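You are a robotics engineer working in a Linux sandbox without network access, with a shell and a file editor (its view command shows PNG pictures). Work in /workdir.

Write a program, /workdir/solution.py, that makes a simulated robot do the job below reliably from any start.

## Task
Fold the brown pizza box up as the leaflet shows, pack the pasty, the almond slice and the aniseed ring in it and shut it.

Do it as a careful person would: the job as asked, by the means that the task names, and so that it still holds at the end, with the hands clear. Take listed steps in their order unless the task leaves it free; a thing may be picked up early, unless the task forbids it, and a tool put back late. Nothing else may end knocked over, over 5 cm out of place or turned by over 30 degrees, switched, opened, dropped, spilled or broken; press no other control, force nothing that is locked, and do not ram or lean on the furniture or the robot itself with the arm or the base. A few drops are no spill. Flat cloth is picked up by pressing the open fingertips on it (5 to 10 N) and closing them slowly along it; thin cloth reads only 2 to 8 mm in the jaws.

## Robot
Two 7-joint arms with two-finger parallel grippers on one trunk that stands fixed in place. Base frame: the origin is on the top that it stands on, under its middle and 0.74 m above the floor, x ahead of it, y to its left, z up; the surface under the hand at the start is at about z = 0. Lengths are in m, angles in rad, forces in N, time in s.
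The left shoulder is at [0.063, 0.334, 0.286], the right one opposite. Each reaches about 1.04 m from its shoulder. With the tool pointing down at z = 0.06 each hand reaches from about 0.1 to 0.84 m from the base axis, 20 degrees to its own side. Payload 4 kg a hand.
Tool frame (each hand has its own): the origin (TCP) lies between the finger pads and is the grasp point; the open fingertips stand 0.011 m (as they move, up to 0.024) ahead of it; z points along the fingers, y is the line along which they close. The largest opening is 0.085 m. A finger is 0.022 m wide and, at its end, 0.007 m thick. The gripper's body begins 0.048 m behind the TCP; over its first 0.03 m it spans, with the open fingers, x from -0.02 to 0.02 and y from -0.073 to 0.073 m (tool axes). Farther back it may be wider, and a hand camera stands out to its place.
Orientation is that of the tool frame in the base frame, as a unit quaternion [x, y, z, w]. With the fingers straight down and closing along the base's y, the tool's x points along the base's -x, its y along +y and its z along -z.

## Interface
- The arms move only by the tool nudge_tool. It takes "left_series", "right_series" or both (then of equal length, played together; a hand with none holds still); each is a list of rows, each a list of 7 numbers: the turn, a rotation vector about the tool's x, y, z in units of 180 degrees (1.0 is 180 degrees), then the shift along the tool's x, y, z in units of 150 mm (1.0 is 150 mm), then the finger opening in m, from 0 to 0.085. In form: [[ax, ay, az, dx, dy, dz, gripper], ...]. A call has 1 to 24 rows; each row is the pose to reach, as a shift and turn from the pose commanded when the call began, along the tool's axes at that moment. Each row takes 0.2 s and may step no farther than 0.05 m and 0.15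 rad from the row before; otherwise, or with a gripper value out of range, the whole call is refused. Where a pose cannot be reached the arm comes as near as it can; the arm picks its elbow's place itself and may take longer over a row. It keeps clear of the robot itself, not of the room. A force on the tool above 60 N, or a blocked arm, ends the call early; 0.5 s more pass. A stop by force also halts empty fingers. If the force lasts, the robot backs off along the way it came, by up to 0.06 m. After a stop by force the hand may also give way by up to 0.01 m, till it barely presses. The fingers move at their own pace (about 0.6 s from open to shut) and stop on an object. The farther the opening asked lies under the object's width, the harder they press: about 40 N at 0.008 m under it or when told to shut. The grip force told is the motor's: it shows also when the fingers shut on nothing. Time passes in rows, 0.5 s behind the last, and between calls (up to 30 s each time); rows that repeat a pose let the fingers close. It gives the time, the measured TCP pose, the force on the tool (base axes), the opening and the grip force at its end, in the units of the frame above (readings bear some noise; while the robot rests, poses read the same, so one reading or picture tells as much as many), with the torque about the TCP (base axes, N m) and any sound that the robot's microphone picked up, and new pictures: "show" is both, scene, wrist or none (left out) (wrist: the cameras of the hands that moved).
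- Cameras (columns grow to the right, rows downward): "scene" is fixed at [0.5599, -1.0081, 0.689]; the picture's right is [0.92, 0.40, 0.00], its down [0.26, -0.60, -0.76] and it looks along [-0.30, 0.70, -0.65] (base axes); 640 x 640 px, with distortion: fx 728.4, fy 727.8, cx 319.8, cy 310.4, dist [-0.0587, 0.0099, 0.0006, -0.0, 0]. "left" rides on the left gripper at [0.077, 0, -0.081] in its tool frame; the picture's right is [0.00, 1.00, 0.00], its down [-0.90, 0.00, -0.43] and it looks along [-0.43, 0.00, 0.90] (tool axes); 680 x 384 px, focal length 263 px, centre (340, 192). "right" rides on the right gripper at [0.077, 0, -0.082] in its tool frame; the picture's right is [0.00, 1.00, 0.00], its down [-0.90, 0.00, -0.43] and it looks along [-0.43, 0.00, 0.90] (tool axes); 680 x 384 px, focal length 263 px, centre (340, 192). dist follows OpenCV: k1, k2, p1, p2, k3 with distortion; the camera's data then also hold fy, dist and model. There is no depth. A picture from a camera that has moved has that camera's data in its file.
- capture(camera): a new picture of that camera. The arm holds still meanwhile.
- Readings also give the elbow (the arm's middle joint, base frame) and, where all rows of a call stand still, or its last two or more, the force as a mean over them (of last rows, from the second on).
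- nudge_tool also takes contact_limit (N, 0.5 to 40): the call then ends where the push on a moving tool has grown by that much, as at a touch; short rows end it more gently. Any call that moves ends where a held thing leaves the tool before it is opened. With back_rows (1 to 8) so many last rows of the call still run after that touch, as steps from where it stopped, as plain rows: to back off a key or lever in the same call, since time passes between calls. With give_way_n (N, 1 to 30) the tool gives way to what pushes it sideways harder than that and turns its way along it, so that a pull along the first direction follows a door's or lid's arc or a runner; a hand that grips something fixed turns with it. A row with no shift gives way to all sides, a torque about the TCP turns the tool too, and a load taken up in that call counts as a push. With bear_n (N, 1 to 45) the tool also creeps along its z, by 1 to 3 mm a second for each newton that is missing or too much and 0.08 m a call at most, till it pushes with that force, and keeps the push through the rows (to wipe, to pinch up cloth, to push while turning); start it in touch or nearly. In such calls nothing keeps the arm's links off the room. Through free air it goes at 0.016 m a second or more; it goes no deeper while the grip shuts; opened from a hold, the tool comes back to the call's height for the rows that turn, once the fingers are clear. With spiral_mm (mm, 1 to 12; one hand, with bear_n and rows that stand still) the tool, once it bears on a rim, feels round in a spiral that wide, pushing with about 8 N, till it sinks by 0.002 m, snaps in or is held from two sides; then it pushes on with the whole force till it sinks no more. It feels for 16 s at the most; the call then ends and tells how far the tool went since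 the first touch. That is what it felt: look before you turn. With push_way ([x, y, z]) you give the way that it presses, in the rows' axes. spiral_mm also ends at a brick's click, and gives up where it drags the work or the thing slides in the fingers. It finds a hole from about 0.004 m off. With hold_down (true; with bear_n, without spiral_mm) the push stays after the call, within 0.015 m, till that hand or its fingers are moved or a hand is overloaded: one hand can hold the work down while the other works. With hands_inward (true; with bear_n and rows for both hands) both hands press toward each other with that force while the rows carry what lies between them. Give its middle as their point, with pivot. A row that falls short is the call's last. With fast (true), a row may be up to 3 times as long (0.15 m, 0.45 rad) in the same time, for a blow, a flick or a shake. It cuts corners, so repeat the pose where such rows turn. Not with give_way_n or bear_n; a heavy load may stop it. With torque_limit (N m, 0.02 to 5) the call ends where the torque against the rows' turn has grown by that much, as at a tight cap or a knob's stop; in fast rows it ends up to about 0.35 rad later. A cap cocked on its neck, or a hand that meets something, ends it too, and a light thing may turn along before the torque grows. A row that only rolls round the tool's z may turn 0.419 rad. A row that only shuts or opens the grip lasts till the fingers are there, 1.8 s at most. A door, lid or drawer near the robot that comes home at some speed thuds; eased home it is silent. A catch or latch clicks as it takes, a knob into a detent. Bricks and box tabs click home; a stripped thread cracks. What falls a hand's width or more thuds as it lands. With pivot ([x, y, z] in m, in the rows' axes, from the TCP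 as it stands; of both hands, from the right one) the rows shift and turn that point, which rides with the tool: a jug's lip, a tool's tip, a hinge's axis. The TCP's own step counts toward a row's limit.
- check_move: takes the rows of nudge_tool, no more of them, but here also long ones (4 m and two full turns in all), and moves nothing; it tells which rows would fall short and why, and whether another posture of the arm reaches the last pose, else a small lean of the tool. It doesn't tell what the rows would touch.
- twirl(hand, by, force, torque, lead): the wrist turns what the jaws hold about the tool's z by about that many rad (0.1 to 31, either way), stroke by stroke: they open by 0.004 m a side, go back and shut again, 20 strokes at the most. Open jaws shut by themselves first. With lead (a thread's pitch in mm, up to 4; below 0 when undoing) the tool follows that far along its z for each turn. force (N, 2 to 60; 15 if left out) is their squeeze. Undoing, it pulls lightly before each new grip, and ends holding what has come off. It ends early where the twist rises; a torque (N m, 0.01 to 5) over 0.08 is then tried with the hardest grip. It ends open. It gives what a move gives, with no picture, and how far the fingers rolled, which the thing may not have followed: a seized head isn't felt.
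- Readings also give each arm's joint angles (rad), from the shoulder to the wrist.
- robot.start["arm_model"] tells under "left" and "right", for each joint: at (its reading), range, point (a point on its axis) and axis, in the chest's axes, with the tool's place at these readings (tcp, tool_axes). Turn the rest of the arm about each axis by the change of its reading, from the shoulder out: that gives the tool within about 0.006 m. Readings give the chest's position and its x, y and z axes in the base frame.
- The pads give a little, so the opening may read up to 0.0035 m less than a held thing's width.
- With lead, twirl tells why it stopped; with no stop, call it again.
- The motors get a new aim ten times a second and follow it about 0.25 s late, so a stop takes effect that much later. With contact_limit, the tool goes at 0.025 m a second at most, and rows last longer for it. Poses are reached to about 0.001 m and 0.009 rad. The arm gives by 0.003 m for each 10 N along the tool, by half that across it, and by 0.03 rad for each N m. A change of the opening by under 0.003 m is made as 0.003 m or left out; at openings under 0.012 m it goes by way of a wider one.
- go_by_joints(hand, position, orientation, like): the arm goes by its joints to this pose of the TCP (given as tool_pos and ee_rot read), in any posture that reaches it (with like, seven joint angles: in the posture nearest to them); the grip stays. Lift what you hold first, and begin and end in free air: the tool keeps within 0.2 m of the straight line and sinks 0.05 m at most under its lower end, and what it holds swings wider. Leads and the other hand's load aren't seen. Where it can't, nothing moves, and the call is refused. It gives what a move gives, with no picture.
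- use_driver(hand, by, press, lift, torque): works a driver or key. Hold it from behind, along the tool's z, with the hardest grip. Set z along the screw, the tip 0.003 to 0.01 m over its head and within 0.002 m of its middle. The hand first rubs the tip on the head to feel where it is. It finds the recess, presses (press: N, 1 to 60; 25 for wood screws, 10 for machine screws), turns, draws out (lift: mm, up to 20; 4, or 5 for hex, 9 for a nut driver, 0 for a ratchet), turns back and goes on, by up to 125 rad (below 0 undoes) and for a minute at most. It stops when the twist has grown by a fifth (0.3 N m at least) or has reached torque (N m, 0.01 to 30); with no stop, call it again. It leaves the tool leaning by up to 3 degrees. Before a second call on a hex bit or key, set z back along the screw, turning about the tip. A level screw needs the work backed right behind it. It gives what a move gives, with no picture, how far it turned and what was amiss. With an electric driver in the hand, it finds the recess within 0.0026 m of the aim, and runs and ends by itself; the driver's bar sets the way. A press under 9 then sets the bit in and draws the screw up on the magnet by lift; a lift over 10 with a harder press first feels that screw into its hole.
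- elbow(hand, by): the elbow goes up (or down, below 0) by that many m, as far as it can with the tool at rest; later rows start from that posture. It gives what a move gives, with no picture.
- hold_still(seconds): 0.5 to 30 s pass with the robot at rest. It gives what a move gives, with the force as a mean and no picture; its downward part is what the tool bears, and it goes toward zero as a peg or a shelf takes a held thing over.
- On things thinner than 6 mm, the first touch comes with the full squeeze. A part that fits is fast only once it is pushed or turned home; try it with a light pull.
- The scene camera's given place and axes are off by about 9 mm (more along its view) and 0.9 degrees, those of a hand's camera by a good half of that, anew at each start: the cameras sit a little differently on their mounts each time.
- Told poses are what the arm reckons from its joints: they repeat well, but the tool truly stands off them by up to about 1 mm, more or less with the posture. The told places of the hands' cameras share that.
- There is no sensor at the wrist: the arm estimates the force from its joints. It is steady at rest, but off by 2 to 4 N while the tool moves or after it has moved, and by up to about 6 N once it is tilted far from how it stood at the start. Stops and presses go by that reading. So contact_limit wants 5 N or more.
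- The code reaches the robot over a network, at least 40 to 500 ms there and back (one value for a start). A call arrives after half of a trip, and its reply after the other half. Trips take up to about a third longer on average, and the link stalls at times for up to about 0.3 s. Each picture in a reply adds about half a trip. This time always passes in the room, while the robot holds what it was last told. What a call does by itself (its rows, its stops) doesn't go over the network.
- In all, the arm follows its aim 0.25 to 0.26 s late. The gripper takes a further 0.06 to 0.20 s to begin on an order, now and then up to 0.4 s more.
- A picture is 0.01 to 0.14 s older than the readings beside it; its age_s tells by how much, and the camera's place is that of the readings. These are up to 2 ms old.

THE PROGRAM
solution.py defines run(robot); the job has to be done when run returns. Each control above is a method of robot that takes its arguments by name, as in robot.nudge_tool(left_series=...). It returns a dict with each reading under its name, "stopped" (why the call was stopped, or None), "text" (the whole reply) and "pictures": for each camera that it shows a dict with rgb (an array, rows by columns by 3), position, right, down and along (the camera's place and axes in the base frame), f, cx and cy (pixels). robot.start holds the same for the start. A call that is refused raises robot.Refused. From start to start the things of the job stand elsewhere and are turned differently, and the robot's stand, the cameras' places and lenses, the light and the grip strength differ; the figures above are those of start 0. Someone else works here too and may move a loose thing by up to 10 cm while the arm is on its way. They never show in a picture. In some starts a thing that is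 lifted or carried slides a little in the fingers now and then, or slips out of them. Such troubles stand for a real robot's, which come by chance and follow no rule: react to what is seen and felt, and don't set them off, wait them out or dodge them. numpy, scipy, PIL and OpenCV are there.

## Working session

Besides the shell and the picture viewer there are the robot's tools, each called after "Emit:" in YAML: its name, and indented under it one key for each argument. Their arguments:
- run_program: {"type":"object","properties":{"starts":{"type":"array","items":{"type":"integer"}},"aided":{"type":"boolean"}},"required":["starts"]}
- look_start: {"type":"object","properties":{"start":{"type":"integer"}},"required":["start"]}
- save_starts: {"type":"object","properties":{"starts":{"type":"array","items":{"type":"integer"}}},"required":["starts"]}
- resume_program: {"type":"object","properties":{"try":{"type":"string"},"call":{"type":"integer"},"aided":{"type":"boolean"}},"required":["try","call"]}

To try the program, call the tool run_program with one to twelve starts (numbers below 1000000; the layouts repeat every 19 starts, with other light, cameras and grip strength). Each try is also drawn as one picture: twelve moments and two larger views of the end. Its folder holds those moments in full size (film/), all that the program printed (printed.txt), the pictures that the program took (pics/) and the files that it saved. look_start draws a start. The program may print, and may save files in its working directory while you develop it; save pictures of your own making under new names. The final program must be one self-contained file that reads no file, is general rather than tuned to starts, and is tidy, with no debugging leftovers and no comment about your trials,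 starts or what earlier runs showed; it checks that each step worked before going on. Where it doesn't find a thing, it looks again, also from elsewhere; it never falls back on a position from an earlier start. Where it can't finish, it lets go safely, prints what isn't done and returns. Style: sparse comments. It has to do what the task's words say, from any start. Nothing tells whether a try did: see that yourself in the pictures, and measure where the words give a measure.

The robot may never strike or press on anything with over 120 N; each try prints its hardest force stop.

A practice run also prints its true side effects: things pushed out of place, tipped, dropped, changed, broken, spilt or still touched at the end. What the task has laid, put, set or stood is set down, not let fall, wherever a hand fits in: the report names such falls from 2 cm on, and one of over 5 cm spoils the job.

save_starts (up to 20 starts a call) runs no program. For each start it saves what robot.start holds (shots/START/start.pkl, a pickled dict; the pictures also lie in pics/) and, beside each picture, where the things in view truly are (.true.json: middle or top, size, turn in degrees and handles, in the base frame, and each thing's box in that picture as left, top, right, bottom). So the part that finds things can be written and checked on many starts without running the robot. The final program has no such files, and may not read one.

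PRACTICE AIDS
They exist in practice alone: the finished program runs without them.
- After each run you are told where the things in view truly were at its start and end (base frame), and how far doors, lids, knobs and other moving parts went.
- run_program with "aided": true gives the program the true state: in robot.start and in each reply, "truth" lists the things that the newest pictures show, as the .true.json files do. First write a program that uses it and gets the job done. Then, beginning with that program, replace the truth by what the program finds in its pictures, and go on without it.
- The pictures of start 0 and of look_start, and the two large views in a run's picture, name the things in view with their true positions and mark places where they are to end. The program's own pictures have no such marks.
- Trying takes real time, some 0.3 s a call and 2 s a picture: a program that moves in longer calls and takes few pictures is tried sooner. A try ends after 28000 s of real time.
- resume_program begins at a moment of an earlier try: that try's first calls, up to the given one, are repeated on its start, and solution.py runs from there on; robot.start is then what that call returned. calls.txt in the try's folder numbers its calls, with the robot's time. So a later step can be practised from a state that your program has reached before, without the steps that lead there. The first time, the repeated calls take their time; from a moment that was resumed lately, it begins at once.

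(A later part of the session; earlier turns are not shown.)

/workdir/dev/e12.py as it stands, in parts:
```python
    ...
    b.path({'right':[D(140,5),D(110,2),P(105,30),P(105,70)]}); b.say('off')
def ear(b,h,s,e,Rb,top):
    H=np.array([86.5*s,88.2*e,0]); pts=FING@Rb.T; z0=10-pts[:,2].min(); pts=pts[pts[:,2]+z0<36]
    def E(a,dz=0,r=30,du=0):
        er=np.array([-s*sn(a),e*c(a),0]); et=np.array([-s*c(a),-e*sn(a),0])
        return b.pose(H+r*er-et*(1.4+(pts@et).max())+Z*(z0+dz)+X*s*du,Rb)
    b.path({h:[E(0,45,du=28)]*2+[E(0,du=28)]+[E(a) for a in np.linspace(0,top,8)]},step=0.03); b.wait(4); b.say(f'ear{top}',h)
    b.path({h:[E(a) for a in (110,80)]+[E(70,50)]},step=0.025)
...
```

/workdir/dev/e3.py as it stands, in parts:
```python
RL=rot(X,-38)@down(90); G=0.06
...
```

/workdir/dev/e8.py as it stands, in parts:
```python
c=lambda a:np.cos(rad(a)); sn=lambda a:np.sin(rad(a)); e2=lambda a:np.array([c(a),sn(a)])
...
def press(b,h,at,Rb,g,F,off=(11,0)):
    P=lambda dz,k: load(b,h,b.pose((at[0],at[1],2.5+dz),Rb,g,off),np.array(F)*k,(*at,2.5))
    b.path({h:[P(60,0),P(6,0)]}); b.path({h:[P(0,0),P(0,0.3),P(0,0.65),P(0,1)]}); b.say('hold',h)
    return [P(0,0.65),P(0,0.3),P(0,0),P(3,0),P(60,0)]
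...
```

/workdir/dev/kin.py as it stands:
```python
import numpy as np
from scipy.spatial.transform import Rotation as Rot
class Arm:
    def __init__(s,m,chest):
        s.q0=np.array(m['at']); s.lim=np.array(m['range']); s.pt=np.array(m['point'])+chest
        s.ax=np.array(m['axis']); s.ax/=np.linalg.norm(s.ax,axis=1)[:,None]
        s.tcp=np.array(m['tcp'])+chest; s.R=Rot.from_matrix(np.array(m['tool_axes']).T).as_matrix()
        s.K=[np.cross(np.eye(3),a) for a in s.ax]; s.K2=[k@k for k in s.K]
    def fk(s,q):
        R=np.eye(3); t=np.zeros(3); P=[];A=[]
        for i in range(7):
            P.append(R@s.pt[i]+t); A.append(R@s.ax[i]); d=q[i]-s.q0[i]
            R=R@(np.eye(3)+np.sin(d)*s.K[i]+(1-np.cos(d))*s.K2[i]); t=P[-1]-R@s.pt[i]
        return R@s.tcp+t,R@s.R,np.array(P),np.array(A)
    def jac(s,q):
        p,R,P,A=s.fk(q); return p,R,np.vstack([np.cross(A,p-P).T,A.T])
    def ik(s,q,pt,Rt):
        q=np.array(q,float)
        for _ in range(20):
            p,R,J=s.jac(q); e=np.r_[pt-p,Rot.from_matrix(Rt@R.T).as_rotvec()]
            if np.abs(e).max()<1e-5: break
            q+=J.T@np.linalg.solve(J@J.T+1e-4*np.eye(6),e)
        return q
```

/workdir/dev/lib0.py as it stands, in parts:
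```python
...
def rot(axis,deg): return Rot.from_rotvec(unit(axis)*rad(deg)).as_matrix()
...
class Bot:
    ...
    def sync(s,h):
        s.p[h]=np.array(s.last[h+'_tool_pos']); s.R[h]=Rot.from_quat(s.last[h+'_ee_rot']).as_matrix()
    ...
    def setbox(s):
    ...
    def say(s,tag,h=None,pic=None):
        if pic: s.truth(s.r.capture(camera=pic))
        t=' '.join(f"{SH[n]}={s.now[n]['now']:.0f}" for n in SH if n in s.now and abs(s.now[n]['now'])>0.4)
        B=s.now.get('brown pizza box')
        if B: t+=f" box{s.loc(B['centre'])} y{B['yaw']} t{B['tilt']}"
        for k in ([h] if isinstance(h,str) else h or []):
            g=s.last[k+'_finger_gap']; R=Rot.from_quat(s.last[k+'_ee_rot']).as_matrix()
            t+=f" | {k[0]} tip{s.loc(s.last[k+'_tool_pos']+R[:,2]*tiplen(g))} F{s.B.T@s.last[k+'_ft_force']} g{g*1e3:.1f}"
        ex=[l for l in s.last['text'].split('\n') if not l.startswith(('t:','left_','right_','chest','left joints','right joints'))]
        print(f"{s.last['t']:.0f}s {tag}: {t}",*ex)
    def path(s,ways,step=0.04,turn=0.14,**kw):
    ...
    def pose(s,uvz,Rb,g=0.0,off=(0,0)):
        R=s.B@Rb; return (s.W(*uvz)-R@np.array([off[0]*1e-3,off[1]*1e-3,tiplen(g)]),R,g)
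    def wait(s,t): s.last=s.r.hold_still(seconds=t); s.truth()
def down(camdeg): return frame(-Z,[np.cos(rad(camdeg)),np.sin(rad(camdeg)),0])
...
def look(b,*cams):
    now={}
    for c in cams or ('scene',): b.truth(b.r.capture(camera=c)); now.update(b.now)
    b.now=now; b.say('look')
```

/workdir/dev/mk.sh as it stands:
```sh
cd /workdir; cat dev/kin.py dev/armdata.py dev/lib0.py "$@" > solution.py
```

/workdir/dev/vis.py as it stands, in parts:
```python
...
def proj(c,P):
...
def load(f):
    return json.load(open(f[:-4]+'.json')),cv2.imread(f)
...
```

```bash
cd /workdir
cat > dev/maps.py <<'E'
import json,numpy as np,cv2,pickle,sys
sys.path.insert(0,'dev')
OUT=[(86.5,-91.5),(89,-136),(112,-136),(123,-118),(123,113),(112,132),(86,132),(82,136),(111,168),(111,284),(82,296),(77,303),(65,332)]
OUT=[(83,-174),(86.5,-130)]+OUT; OUT=np.array(OUT+[(-u,v) for u,v in OUT[::-1]])*1e-3
def T(s):
    d={}
    for c in('scene','left','right'):
        j=json.load(open(f'/workdir/shots/{s}/pics/000_{c}.true.json')); j=j if isinstance(j,list) else j['things']
        for t in j: d[t['name']]=t
    return d
def R2(a): a=np.radians(a); return np.array([[np.cos(a),-np.sin(a)],[np.sin(a),np.cos(a)]])
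def rect(t): return np.array([(-1,-1),(1,-1),(1,1),(-1,1)])*np.array(t['size'][:2])/2@R2(t['yaw']).T+t['centre'][:2]
if __name__=='__main__':
    import vis
    tiles=[]; S=360
    for s in range(19):
        d=T(s); st=pickle.load(open(f'shots/{s}/start.pkl','rb')); pic=st['pictures']['scene']
        xs=-0.15+np.arange(360)/S; ys=0.3-np.arange(400)/S; Xg,Yg=np.meshgrid(xs,ys)
        uv=vis.proj(pic,np.stack([Xg,Yg,0*Xg],-1).reshape(-1,3)); uv=np.array(uv[0] if isinstance(uv,tuple) else uv).reshape(400,360,-1).astype(np.float32)
        im=cv2.remap(pic['rgb'][...,::-1].copy(),uv[...,0],uv[...,1],cv2.INTER_LINEAR); im=(im*0.6+60).astype(np.uint8)
        px=lambda P:np.int32(np.c_[(np.atleast_2d(P)[:,0]+0.15)*S,(0.3-np.atleast_2d(P)[:,1])*S])
        B=d['brown pizza box']; cv2.polylines(im,[px(OUT@R2(B['yaw']).T+B['centre'][:2])],1,(0,0,255),1)
        for n,c in(('baking board',(0,120,0)),('brown pizza box leaflet',(255,0,255))):
            if n in d: cv2.polylines(im,[px(rect(d[n]))],1,c,1)
        for p in((0.06,-0.33),(0,0)): cv2.circle(im,tuple(map(int,px(p)[0])),int(0.048*S),(0,0,0),2)
        cv2.putText(im,str(s),(5,25),0,0.8,(0,255,255),2); tiles.append(im)
    tiles.append(im*0); cv2.imwrite('pics/a.png',np.vstack([np.hstack(tiles[i:i+5]) for i in range(0,20,5)]))
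E
cat dev/vis.py; python3 dev/maps.py
```

```text
import numpy as np, cv2, json, pickle
def proj(c,P):
    d=np.asarray(P,float)-np.array(c['position']); z=d@np.array(c['along'])
    x=d@np.array(c['right'])/z; y=d@np.array(c['down'])/z
    if c.get('dist') is not None:
        k1,k2,p1,p2,k3=c['dist']; r=x*x+y*y; s=1+k1*r+k2*r*r+k3*r**3
        x,y=x*s+2*p1*x*y+p2*(r+2*x*x),y*s+p1*(r+2*y*y)+2*p2*x*y
    uv=np.stack([c['f']*x+c['cx'],c.get('fy',c['f'])*y+c['cy']],-1)
    uv[z<0.01]=-1e4
    return uv
def ortho(c,img,o,yaw,ur,vr,res,z):
    u=np.arange(ur[0],ur[1],res); v=np.arange(vr[1],vr[0],-res); U,V=np.meshgrid(u,v)
    P=np.stack([o[0]+U*np.cos(yaw)-V*np.sin(yaw),o[1]+U*np.sin(yaw)+V*np.cos(yaw),U*0+z],-1)
    uv=proj(c,P).astype(np.float32)-0.5
    return cv2.remap(img,uv[...,0],uv[...,1],cv2.INTER_CUBIC)
def load(f):
    return json.load(open(f[:-4]+'.json')),cv2.imread(f)
def truth(s):
    th={}
    for c in ['scene','left','right']:
        for t in json.load(open(f'/workdir/shots/{s}/pics/000_{c}.true.json'))['things']: th[t['name'].replace('brown pizza box ','')]=t
    return th
```

View /workdir/pics/a.png

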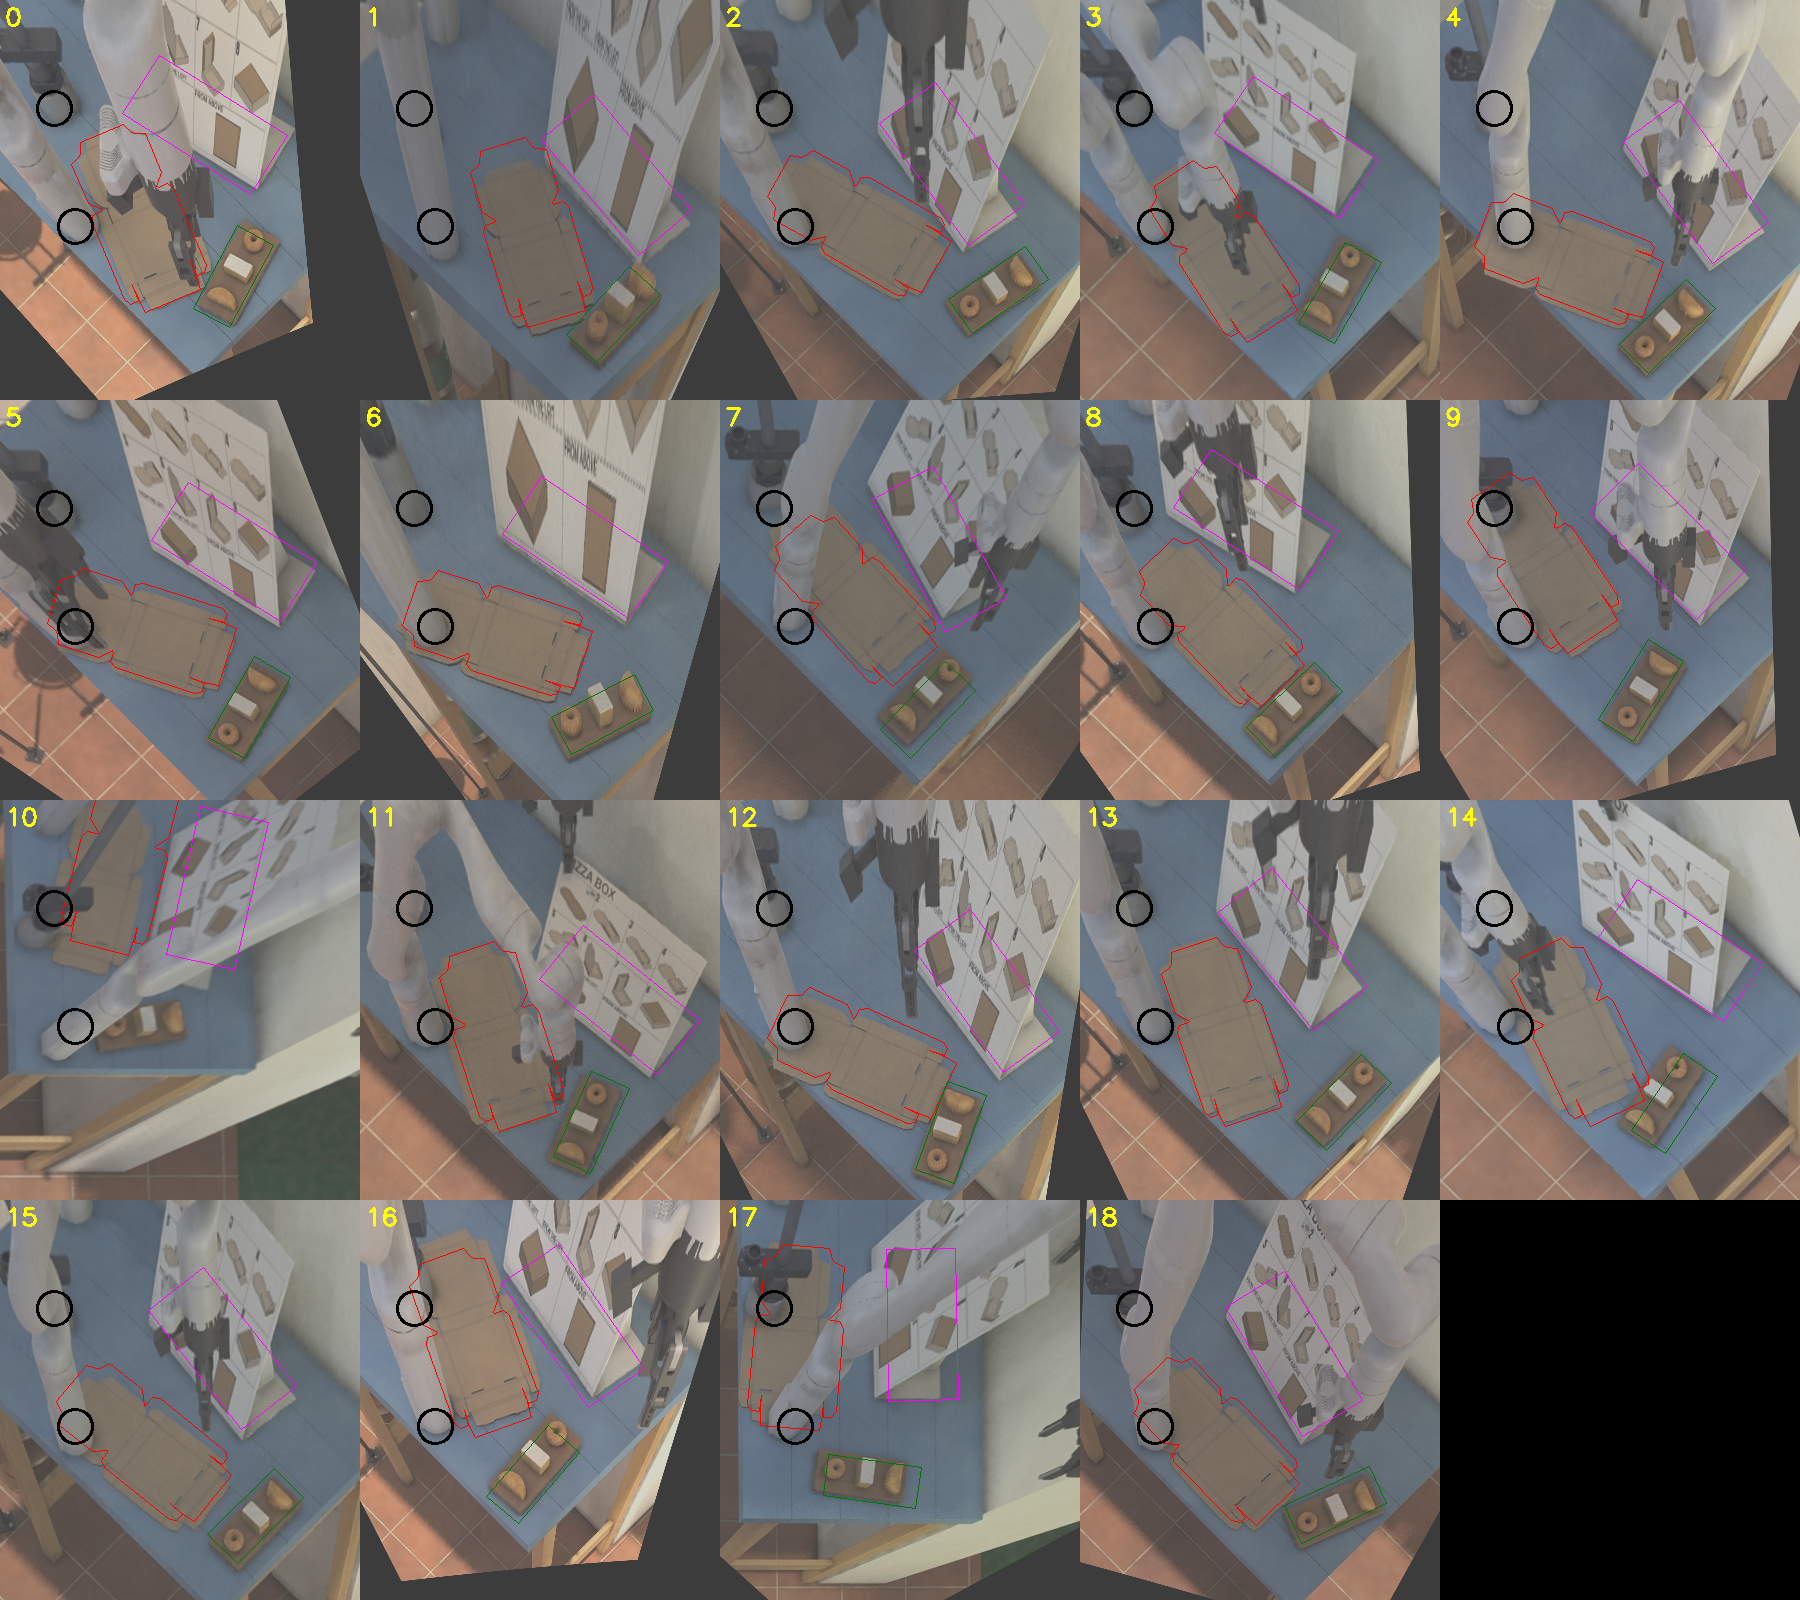

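```bash
cd /workdir; tail -1 runs/021_start1/calls.txt; cat > dev/e15.py <<'E'
def crease(b,h,H,d,L,cam,top,N=16):
    H=np.array([*H,0.]); d=np.array([*d,0.]); g=0.05
    def P(r,z,F=(0,0),t=5):
        RR=rot(np.cross(Z,d),t)@down(cam); at=H+d*r+Z*z
        return load(b,h,b.pose(at,RR,g,(0,25*np.sign(RR[:,1]@d))),d*F[0]+Z*F[1],at)
    def go(tag,*w): b.path({h:list(w)}); b.say(tag,h)
    T=200/L
    go('pre',P(L+12,70),P(L+12,70),P(L+8,8),P(L+7,0,(0,-2)),P(L+1,0,(0,-2)),P(L,0,(-N/2,-2)),P(L,0,(-N,-1)))
    go('lift',*[P(*(L*e2(a)+[0,0.3]),-N*e2(a)+min(T,a*0.5)*e2(a+90)) for a in (4,10,18,28,40,50)])
    b.wait(1.5)
    go('85',P(L,20),P(L+9,10),P(L+7,0.5),*[P(L*c(a)+1.4*sn(a),max(0.5,L*sn(a)-7),(-8,0)) for a in (20,32,44,56,70,85)])
    D=lambda a,F=9: P(*((L-8)*e2(a)+1.4*e2(a-90)+[0,1.4]),F*e2(a+90),0)
    go('top',*[D(a) for a in np.linspace(95,top,4)]); b.wait(6)
    go('off',D(110,3),P(20,25),P(20,70))
def run(robot):
    b=Bot(robot); look(b); b.setbox()
    b.path({'left':[(b.p['left']+Z*0.05,b.R['left'],G),b.pose((0,120,90),RL,0)]})
    b.path({'right':[b.pose((0,-60,80),down(-90),0.05)]})
    up=press(b,'right',(0,-30),rot(X,15)@down(-90),0.05,(0,0,-15)); look(b); b.setbox()
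    ear(b,'left',1,1,rot(X,-20)@down(90),150,40); ear(b,'left',-1,1,rot(Y,15)@rot(X,-20)@down(90),150,40)
    b.path({'right':up}); b.path({'left':[b.pose((0,150,100),rot(X,-20)@down(90),0.05),b.pose((60,280,100),down(90),0.05)]})
    RH=rot(X,38)@down(-90)
    b.path({'right':[b.pose((0,60,90),RH,0.06),b.pose((0,190,70),RH,0.06)]})
    up=press(b,'right',(0,195),RH,0.06,(0,0,-42)); look(b); b.setbox()
    crease(b,'left',(82,270),(1,0),28.5,90,142); look(b); b.setbox()
    crease(b,'left',(-82,270),(-1,0),28.5,90,142); look(b); b.setbox()
    crease(b,'left',(0,302.7),(0,1),29,0,142)
    b.path({'right':up+[b.pose((0,60,90),RH,0.06)]})
    up=press(b,'right',(0,-45),RH,0.06,(0,0,-20)); look(b,'scene','left')
E
sed -i 's/def ear(b,h,s,e,Rb,top):/def ear(b,h,s,e,Rb,top,DU=28):/; s/du=28/du=DU/g' dev/e12.py; sh dev/mk.sh dev/e3.py dev/e8.py dev/e10.py dev/e12.py dev/e15.py
sed -i "s/for n in SH if n in s.now and abs(s.now\[n\]\['now'\])>0.4/for n in SH if n in s.now and abs(s.now[n]['now']-s.__dict__.setdefault('seen',{}).get(n,0))>1.5 and not s.seen.update({n:s.now[n]['now']})/" dev/lib0.py; sh dev/mk.sh dev/e3.py dev/e8.py dev/e10.py dev/e12.py dev/e15.py; grep -c seen solution.py
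```

```text
81 138.4 s capture
1
```

Emit:
resume_program:
  try: "021_start1"
  call: 81
  aided: true

```text
start 1: the program ran to its end; ended at 242 s after 46 calls; force stops 0; side effects: bake box is still touched; picture: runs/022_start1/film.png
truly, at the start (base frame, m): brown pizza box middle [0.345, -0.419, 0.002], turned 17.0 degrees; pasty middle [0.609, -0.513, 0.023], turned 137.0 degrees; brown pizza box inside top [0.344, -0.417, 0.003], turned 17.0 degrees; almond slice middle [0.553, -0.574, 0.023], turned 137.0 degrees; aniseed ring middle [0.495, -0.637, 0.022], turned 137.0 degrees; brown pizza box inner wall middle [0.391, -0.567, 0.002], turned to 0.0 degrees (shut 90.0, open 0.0); baking board middle [0.553, -0.574, 0.006], turned 137.0 degrees; brown pizza box wall top middle [0.384, -0.546, 0.002], turned to 0.0 degrees (shut 90.0, open 0.0); brown pizza box right front ear middle [0.478, -0.494, 0.002], turned to 0.0 degrees (shut 90.0, open 0.0); brown pizza box front wall middle [0.377, -0.525, 0.002], turned to -0.0 degrees (shut 90.0, open 0.0); brown pizza box lid flap middle [0.251, -0.116, 0.002], turned to 0.0 degrees (shut 90.0, open 0.0); brown pizza box right lid wing middle [0.372, -0.181, 0.002], turned to 0.0 degrees (shut 90.0, open 0.0); brown pizza box leaflet middle [0.563, -0.186, 0.133], turned -50.0 degrees; brown pizza box left front ear middle [0.277, -0.557, 0.002], turned to 0.0 degrees (shut 90.0, open 0.0); brown pizza box right side middle [0.446, -0.387, 0.002], turned to 0.0 degrees (shut 90.0, open 0.0); brown pizza box lid middle [0.28, -0.212, 0.002], turned to 0.0 degrees (shut 90.0, open 0.0)
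truly, at the end (base frame, m): brown pizza box middle [0.345, -0.425, 0.002], turned 17.0 degrees; pasty middle [0.609, -0.513, 0.023], turned 137.0 degrees; brown pizza box inside top [0.344, -0.424, 0.003], turned 17.0 degrees; almond slice middle [0.553, -0.574, 0.023], turned 137.0 degrees; aniseed ring middle [0.495, -0.637, 0.022], turned 137.0 degrees; brown pizza box inner wall middle [0.369, -0.506, 0.02], turned to 85.1 degrees (shut 90.0, open 0.0); brown pizza box wall top middle [0.371, -0.51, 0.039], turned to 93.8 degrees (shut 90.0, open 0.0); brown pizza box front wall middle [0.372, -0.513, 0.021], turned to 89.2 degrees (shut 90.0, open 0.0); brown pizza box right side middle [0.428, -0.4, 0.021], turned to 90.6 degrees (shut 90.0, open 0.0); brown pizza box lid flap middle [0.253, -0.122, 0.002], turned to 0.3 degrees (shut 90.0, open 0.0); brown pizza box left side middle [0.262, -0.45, 0.021], turned to 90.7 degrees (shut 90.0, open 0.0); brown pizza box left lid wing middle [0.2, -0.24, 0.016], turned to 78.4 degrees (shut 90.0, open 0.0); brown pizza box lid middle [0.282, -0.218, 0.002], turned to -0.0 degrees (shut 90.0, open 0.0); brown pizza box right back ear middle [0.381, -0.321, 0.02], turned to 87.2 degrees (shut 90.0, open 0.0); brown pizza box left back ear middle [0.257, -0.358, 0.02], turned to 85.1 degrees (shut 90.0, open 0.0); brown pizza box back wall middle [0.313, -0.319, 0.002], turned to 0.0 degrees (shut 90.0, open 0.0)
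truly, parts that move: brown pizza box inner wall turns from 90 (shut) to 0 (open) degrees: 0 at the start, 0 to 103 on the way, 85.1 at the end; brown pizza box wall top turns from 90 (shut) to 0 (open) degrees: 0 at the start, 0 to 94.7 on the way, 93.8 at the end; brown pizza box right front ear turns from 90 (shut) to 0 (open) degrees: 0 at the start, 0 to 0 on the way, 0 at the end; brown pizza box front wall turns from 90 (shut) to 0 (open) degrees: -0 at the start, -0 to 90.2 on the way, 89.2 at the end; brown pizza box lid flap turns from 90 (shut) to 0 (open) degrees: 0 at the start, 0 to 0.3 on the way, 0.3 at the end; brown pizza box right lid wing turns from 90 (shut) to 0 (open) degrees: 0 at the start, 0 to 140.6 on the way, 82.1 at the end; brown pizza box left front ear turns from 90 (shut) to 0 (open) degrees: 0 at the start, 0 to 0 on the way, 0 at the end; brown pizza box right side turns from 90 (shut) to 0 (open) degrees: 0 at the start, 0 to 90.7 on the way, 90.6 at the end
0.0
180s hold: lbe=85 box[-0.4  0.1  2. ] y17.0 t0 | r tip[  0.8 204.1   8.4] F[ 0.3  2.7 39.9] g62.8
180s look:  box[-0.4  0.1  2. ] y17.0 t0
183s pre:  box[-0.3  0.2  2. ] y17.0 t0 | l tip[ 85.3 270.    2.9] F[13.7  2.   3.5] g51.6
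185s lift: rw=36 box[ 0.6 -0.1  2. ] y18.0 t0 | l tip[ 76.6 270.7  20. ] F[16.3  0.3  0.8] g52.0
189s 85: rw=77 box[ 0.6 -0.1  2. ] y18.0 t0 | l tip[ 61.  269.6  24.9] F[8.2 1.5 2.3] g50.8
191s top: rw=137 box[ 0.6 -0.1  2. ] y18.0 t0 | l tip[ 38.8 269.3  15.6] F[ 2.  -0.7  8.6] g50.4
199s off: rw=82 box[ 0.6 -0.1  2. ] y18.0 t0 | l tip[ 77.7 270.6  71.4] F[ 0.3  1.  -1.1] g50.1
199s look:  box[ 0.6 -0.1  2. ] y18.0 t0
203s pre:  box[ 0.1 -0.1  2. ] y18.0 t0 | l tip[-84.6 270.5   3.1] F[-12.5   0.5   3.4] g51.6
204s lift: lw=33 box[-1.2 -0.7  2. ] y17.0 t0 | l tip[-75.1 272.2  18.9] F[-17.2  -1.4  -0.6] g52.0
209s 85: lw=72 box[-1.2 -0.7  2. ] y17.0 t0 | l tip[-60.8 270.2  24.8] F[-8.8 -0.1  2.5] g51.2
211s top: lw=130 box[-1.2 -0.7  2. ] y17.0 t0 | l tip[-39.5 269.5  15.5] F[-3.4 -0.9  7.1] g50.8
219s off: lw=78 box[-1.2 -0.7  2. ] y17.0 t0 | l tip[-76.8 270.3  71.4] F[-0.1  0.  -0.2] g50.1
219s look:  box[-1.2 -0.7  2. ] y17.0 t0
222s pre:  box[-0.   0.2  2. ] y17.0 t0 | l tip[-33.5 297.6  71.3] F[-1.4 -0.3  0.8] g50.1 left hand out of reach, approached as far as the arm can: row 8 (row 8: joint 7 at its end (1 is at the shoulder); short by 0.008 m and 0.122 rad)
223s lift:  box[-0.   0.2  2. ] y17.0 t0 | l tip[-33.3 298.   70.9] F[-0.9  0.3  0.3] g50.1 left hand out of reach, approached as far as the arm can: row 1 (row 1: joint 7 at its end (1 is at the shoulder); short by 0.015 m and 0.122 rad)
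226s 85:  box[-0.   0.2  2. ] y17.0 t0 | l tip[-33.3 298.   71. ] F[-0.8  0.4  0.3] g50.1 left hand out of reach, approached as far as the arm can: row 1 (row 1: joint 7 at its end (1 is at the shoulder); short by 0.012 m and 0.14 rad)
227s top:  box[-0.   0.2  2. ] y17.0 t0 | l tip[-33.3 298.   71. ] F[-0.9  0.3  0.3] g50.1 left hand out of reach, approached as far as the arm can: row 1 (row 1: joint 7 at its end (1 is at the shoulder); short by 0.013 m and 0.14 rad)
235s off:  box[-0.   0.2  2. ] y17.0 t0 | l tip[-33.3 298.   71. ] F[-0.9  0.3  0.3] g50.1 left hand out of reach, approached as far as the arm can: row 1 (row 1: joint 7 at its end (1 is at the shoulder); short by 0.013 m and 0.14 rad)
241s hold:  box[-0.   0.2  2. ] y17.0 t0 | r tip[ -0.  -35.8   9. ] F[ 0.6  1.3 20.2] g60.8
241s look:  box[-0.   0.2  2. ] y17.0 t0
```

```bash
cd /workdir; grep -n "219\." runs/022_start1/calls.txt; cat > dev/e16.py <<'E'
def lidpt(a,k,r,n=0): return np.array([0,*(np.array([91.5,1.4])+38.2*e2(a)+r*e2(a+k)+n*e2(a+k+90))])
def shut(b):
    RC=rot(X,-25)@down(90)
    C=lambda a,k,F=0: load(b,'left',b.pose(lidpt(a,k,155,-1.4),RC,0,(-11,0)),(0,0,-F),lidpt(a,k,155))
    E=lambda a,dv=0,dz=0: b.pose(lidpt(a,0,173,-1.4)+RC[:,2]*18+Y*dv+Z*dz,RC,0,(-11,0))
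    def go(tag,*w): b.path({'left':list(w)}); b.say(tag,'left')
    go('eng',E(50,30,40),E(50,30,40),E(50,20),E(50),E(58),E(65),C(75,0),C(85,5),C(92,12),C(92,25),C(92,38),C(92,50))
    b.path({'right':[b.pose((0,-140,80),rot(X,38)@down(-90),0.06)]})
    go('65',C(92,58),C(92,65))
    C2=lambda a,k,F=0: load(b,'left',b.pose(lidpt(a,k,133,-1.4),RC,0,(11,0)),(0,0,-F),lidpt(a,k,133))
    go('76',C2(92,70),C2(92,76)); look(b,'scene','left')
    go('82',C2(92,82))
    go('90',C2(90,90,2)); look(b,'scene')
    go('10N',C2(90,90,10)); b.wait(8); b.say('held','left')
    go('up',C2(90,90),C2(90,85),C2(90,80)); look(b,'scene')
    go('off',b.pose((0,-40,130),RC,0)); look(b,'scene','left')
def run(robot):
    b=Bot(robot); look(b); b.setbox(); RH=rot(X,38)@down(-90)
    b.path({'right':[(b.p['right']+Z*0.02,b.R['right'],0.06)]}); b.sync('right'); look(b); b.setbox()
    up=press(b,'right',(0,195),RH,0.06,(0,0,-42)); look(b); b.setbox()
    crease(b,'left',(0,302.7),(0,1),29,180,170)
    b.path({'right':up+[b.pose((0,60,90),RH,0.06)]})
    up=press(b,'right',(0,-45),RH,0.06,(0,0,-20)); look(b,'scene'); b.setbox()
    RR=rot(X,-5)@down(180); off=(0,25*np.sign(RR[1,1]))
    P=lambda at,F=(0,0): load(b,'left',b.pose(at,RR,0.05,off),(0,*F),at)
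    def go(tag,*w): b.path({'left':list(w)}); b.say(tag,'left')
    go('pre',P((0,318,70)),P((0,314,8)),P((0,312,0),(0,-2)),P((0,305,0),(0,-2)),P((0,304,0),(-5,-1)))
    A=lambda a: P(lidpt(a,0,174,min(5,a/8-1.4)),-5*e2(a)+e2(a+90))
    go('45',*[A(a) for a in (1,3,8,15,25,35,45)])
    go('95',*[A(a) for a in (55,65,75,85,92,100)]); b.wait(5)
    go('off',A(85),A(70),P(lidpt(55,0,175,5)),P(lidpt(50,0,200))); look(b,'scene')
    b.path({'right':up+[b.pose((0,-110,70),RH,0.06),b.pose((0,-110,8),RH,0.06,(11,0)),b.pose((0,-94,22),RH,0.06,(-11,0))]}); look(b,'scene')
    shut(b)
E
sh dev/mk.sh dev/e3.py dev/e8.py dev/e10.py dev/e12.py dev/e15.py dev/e16.py
```

```text
114:114 219.1 s nudge_tool
115:115 219.3 s capture
```

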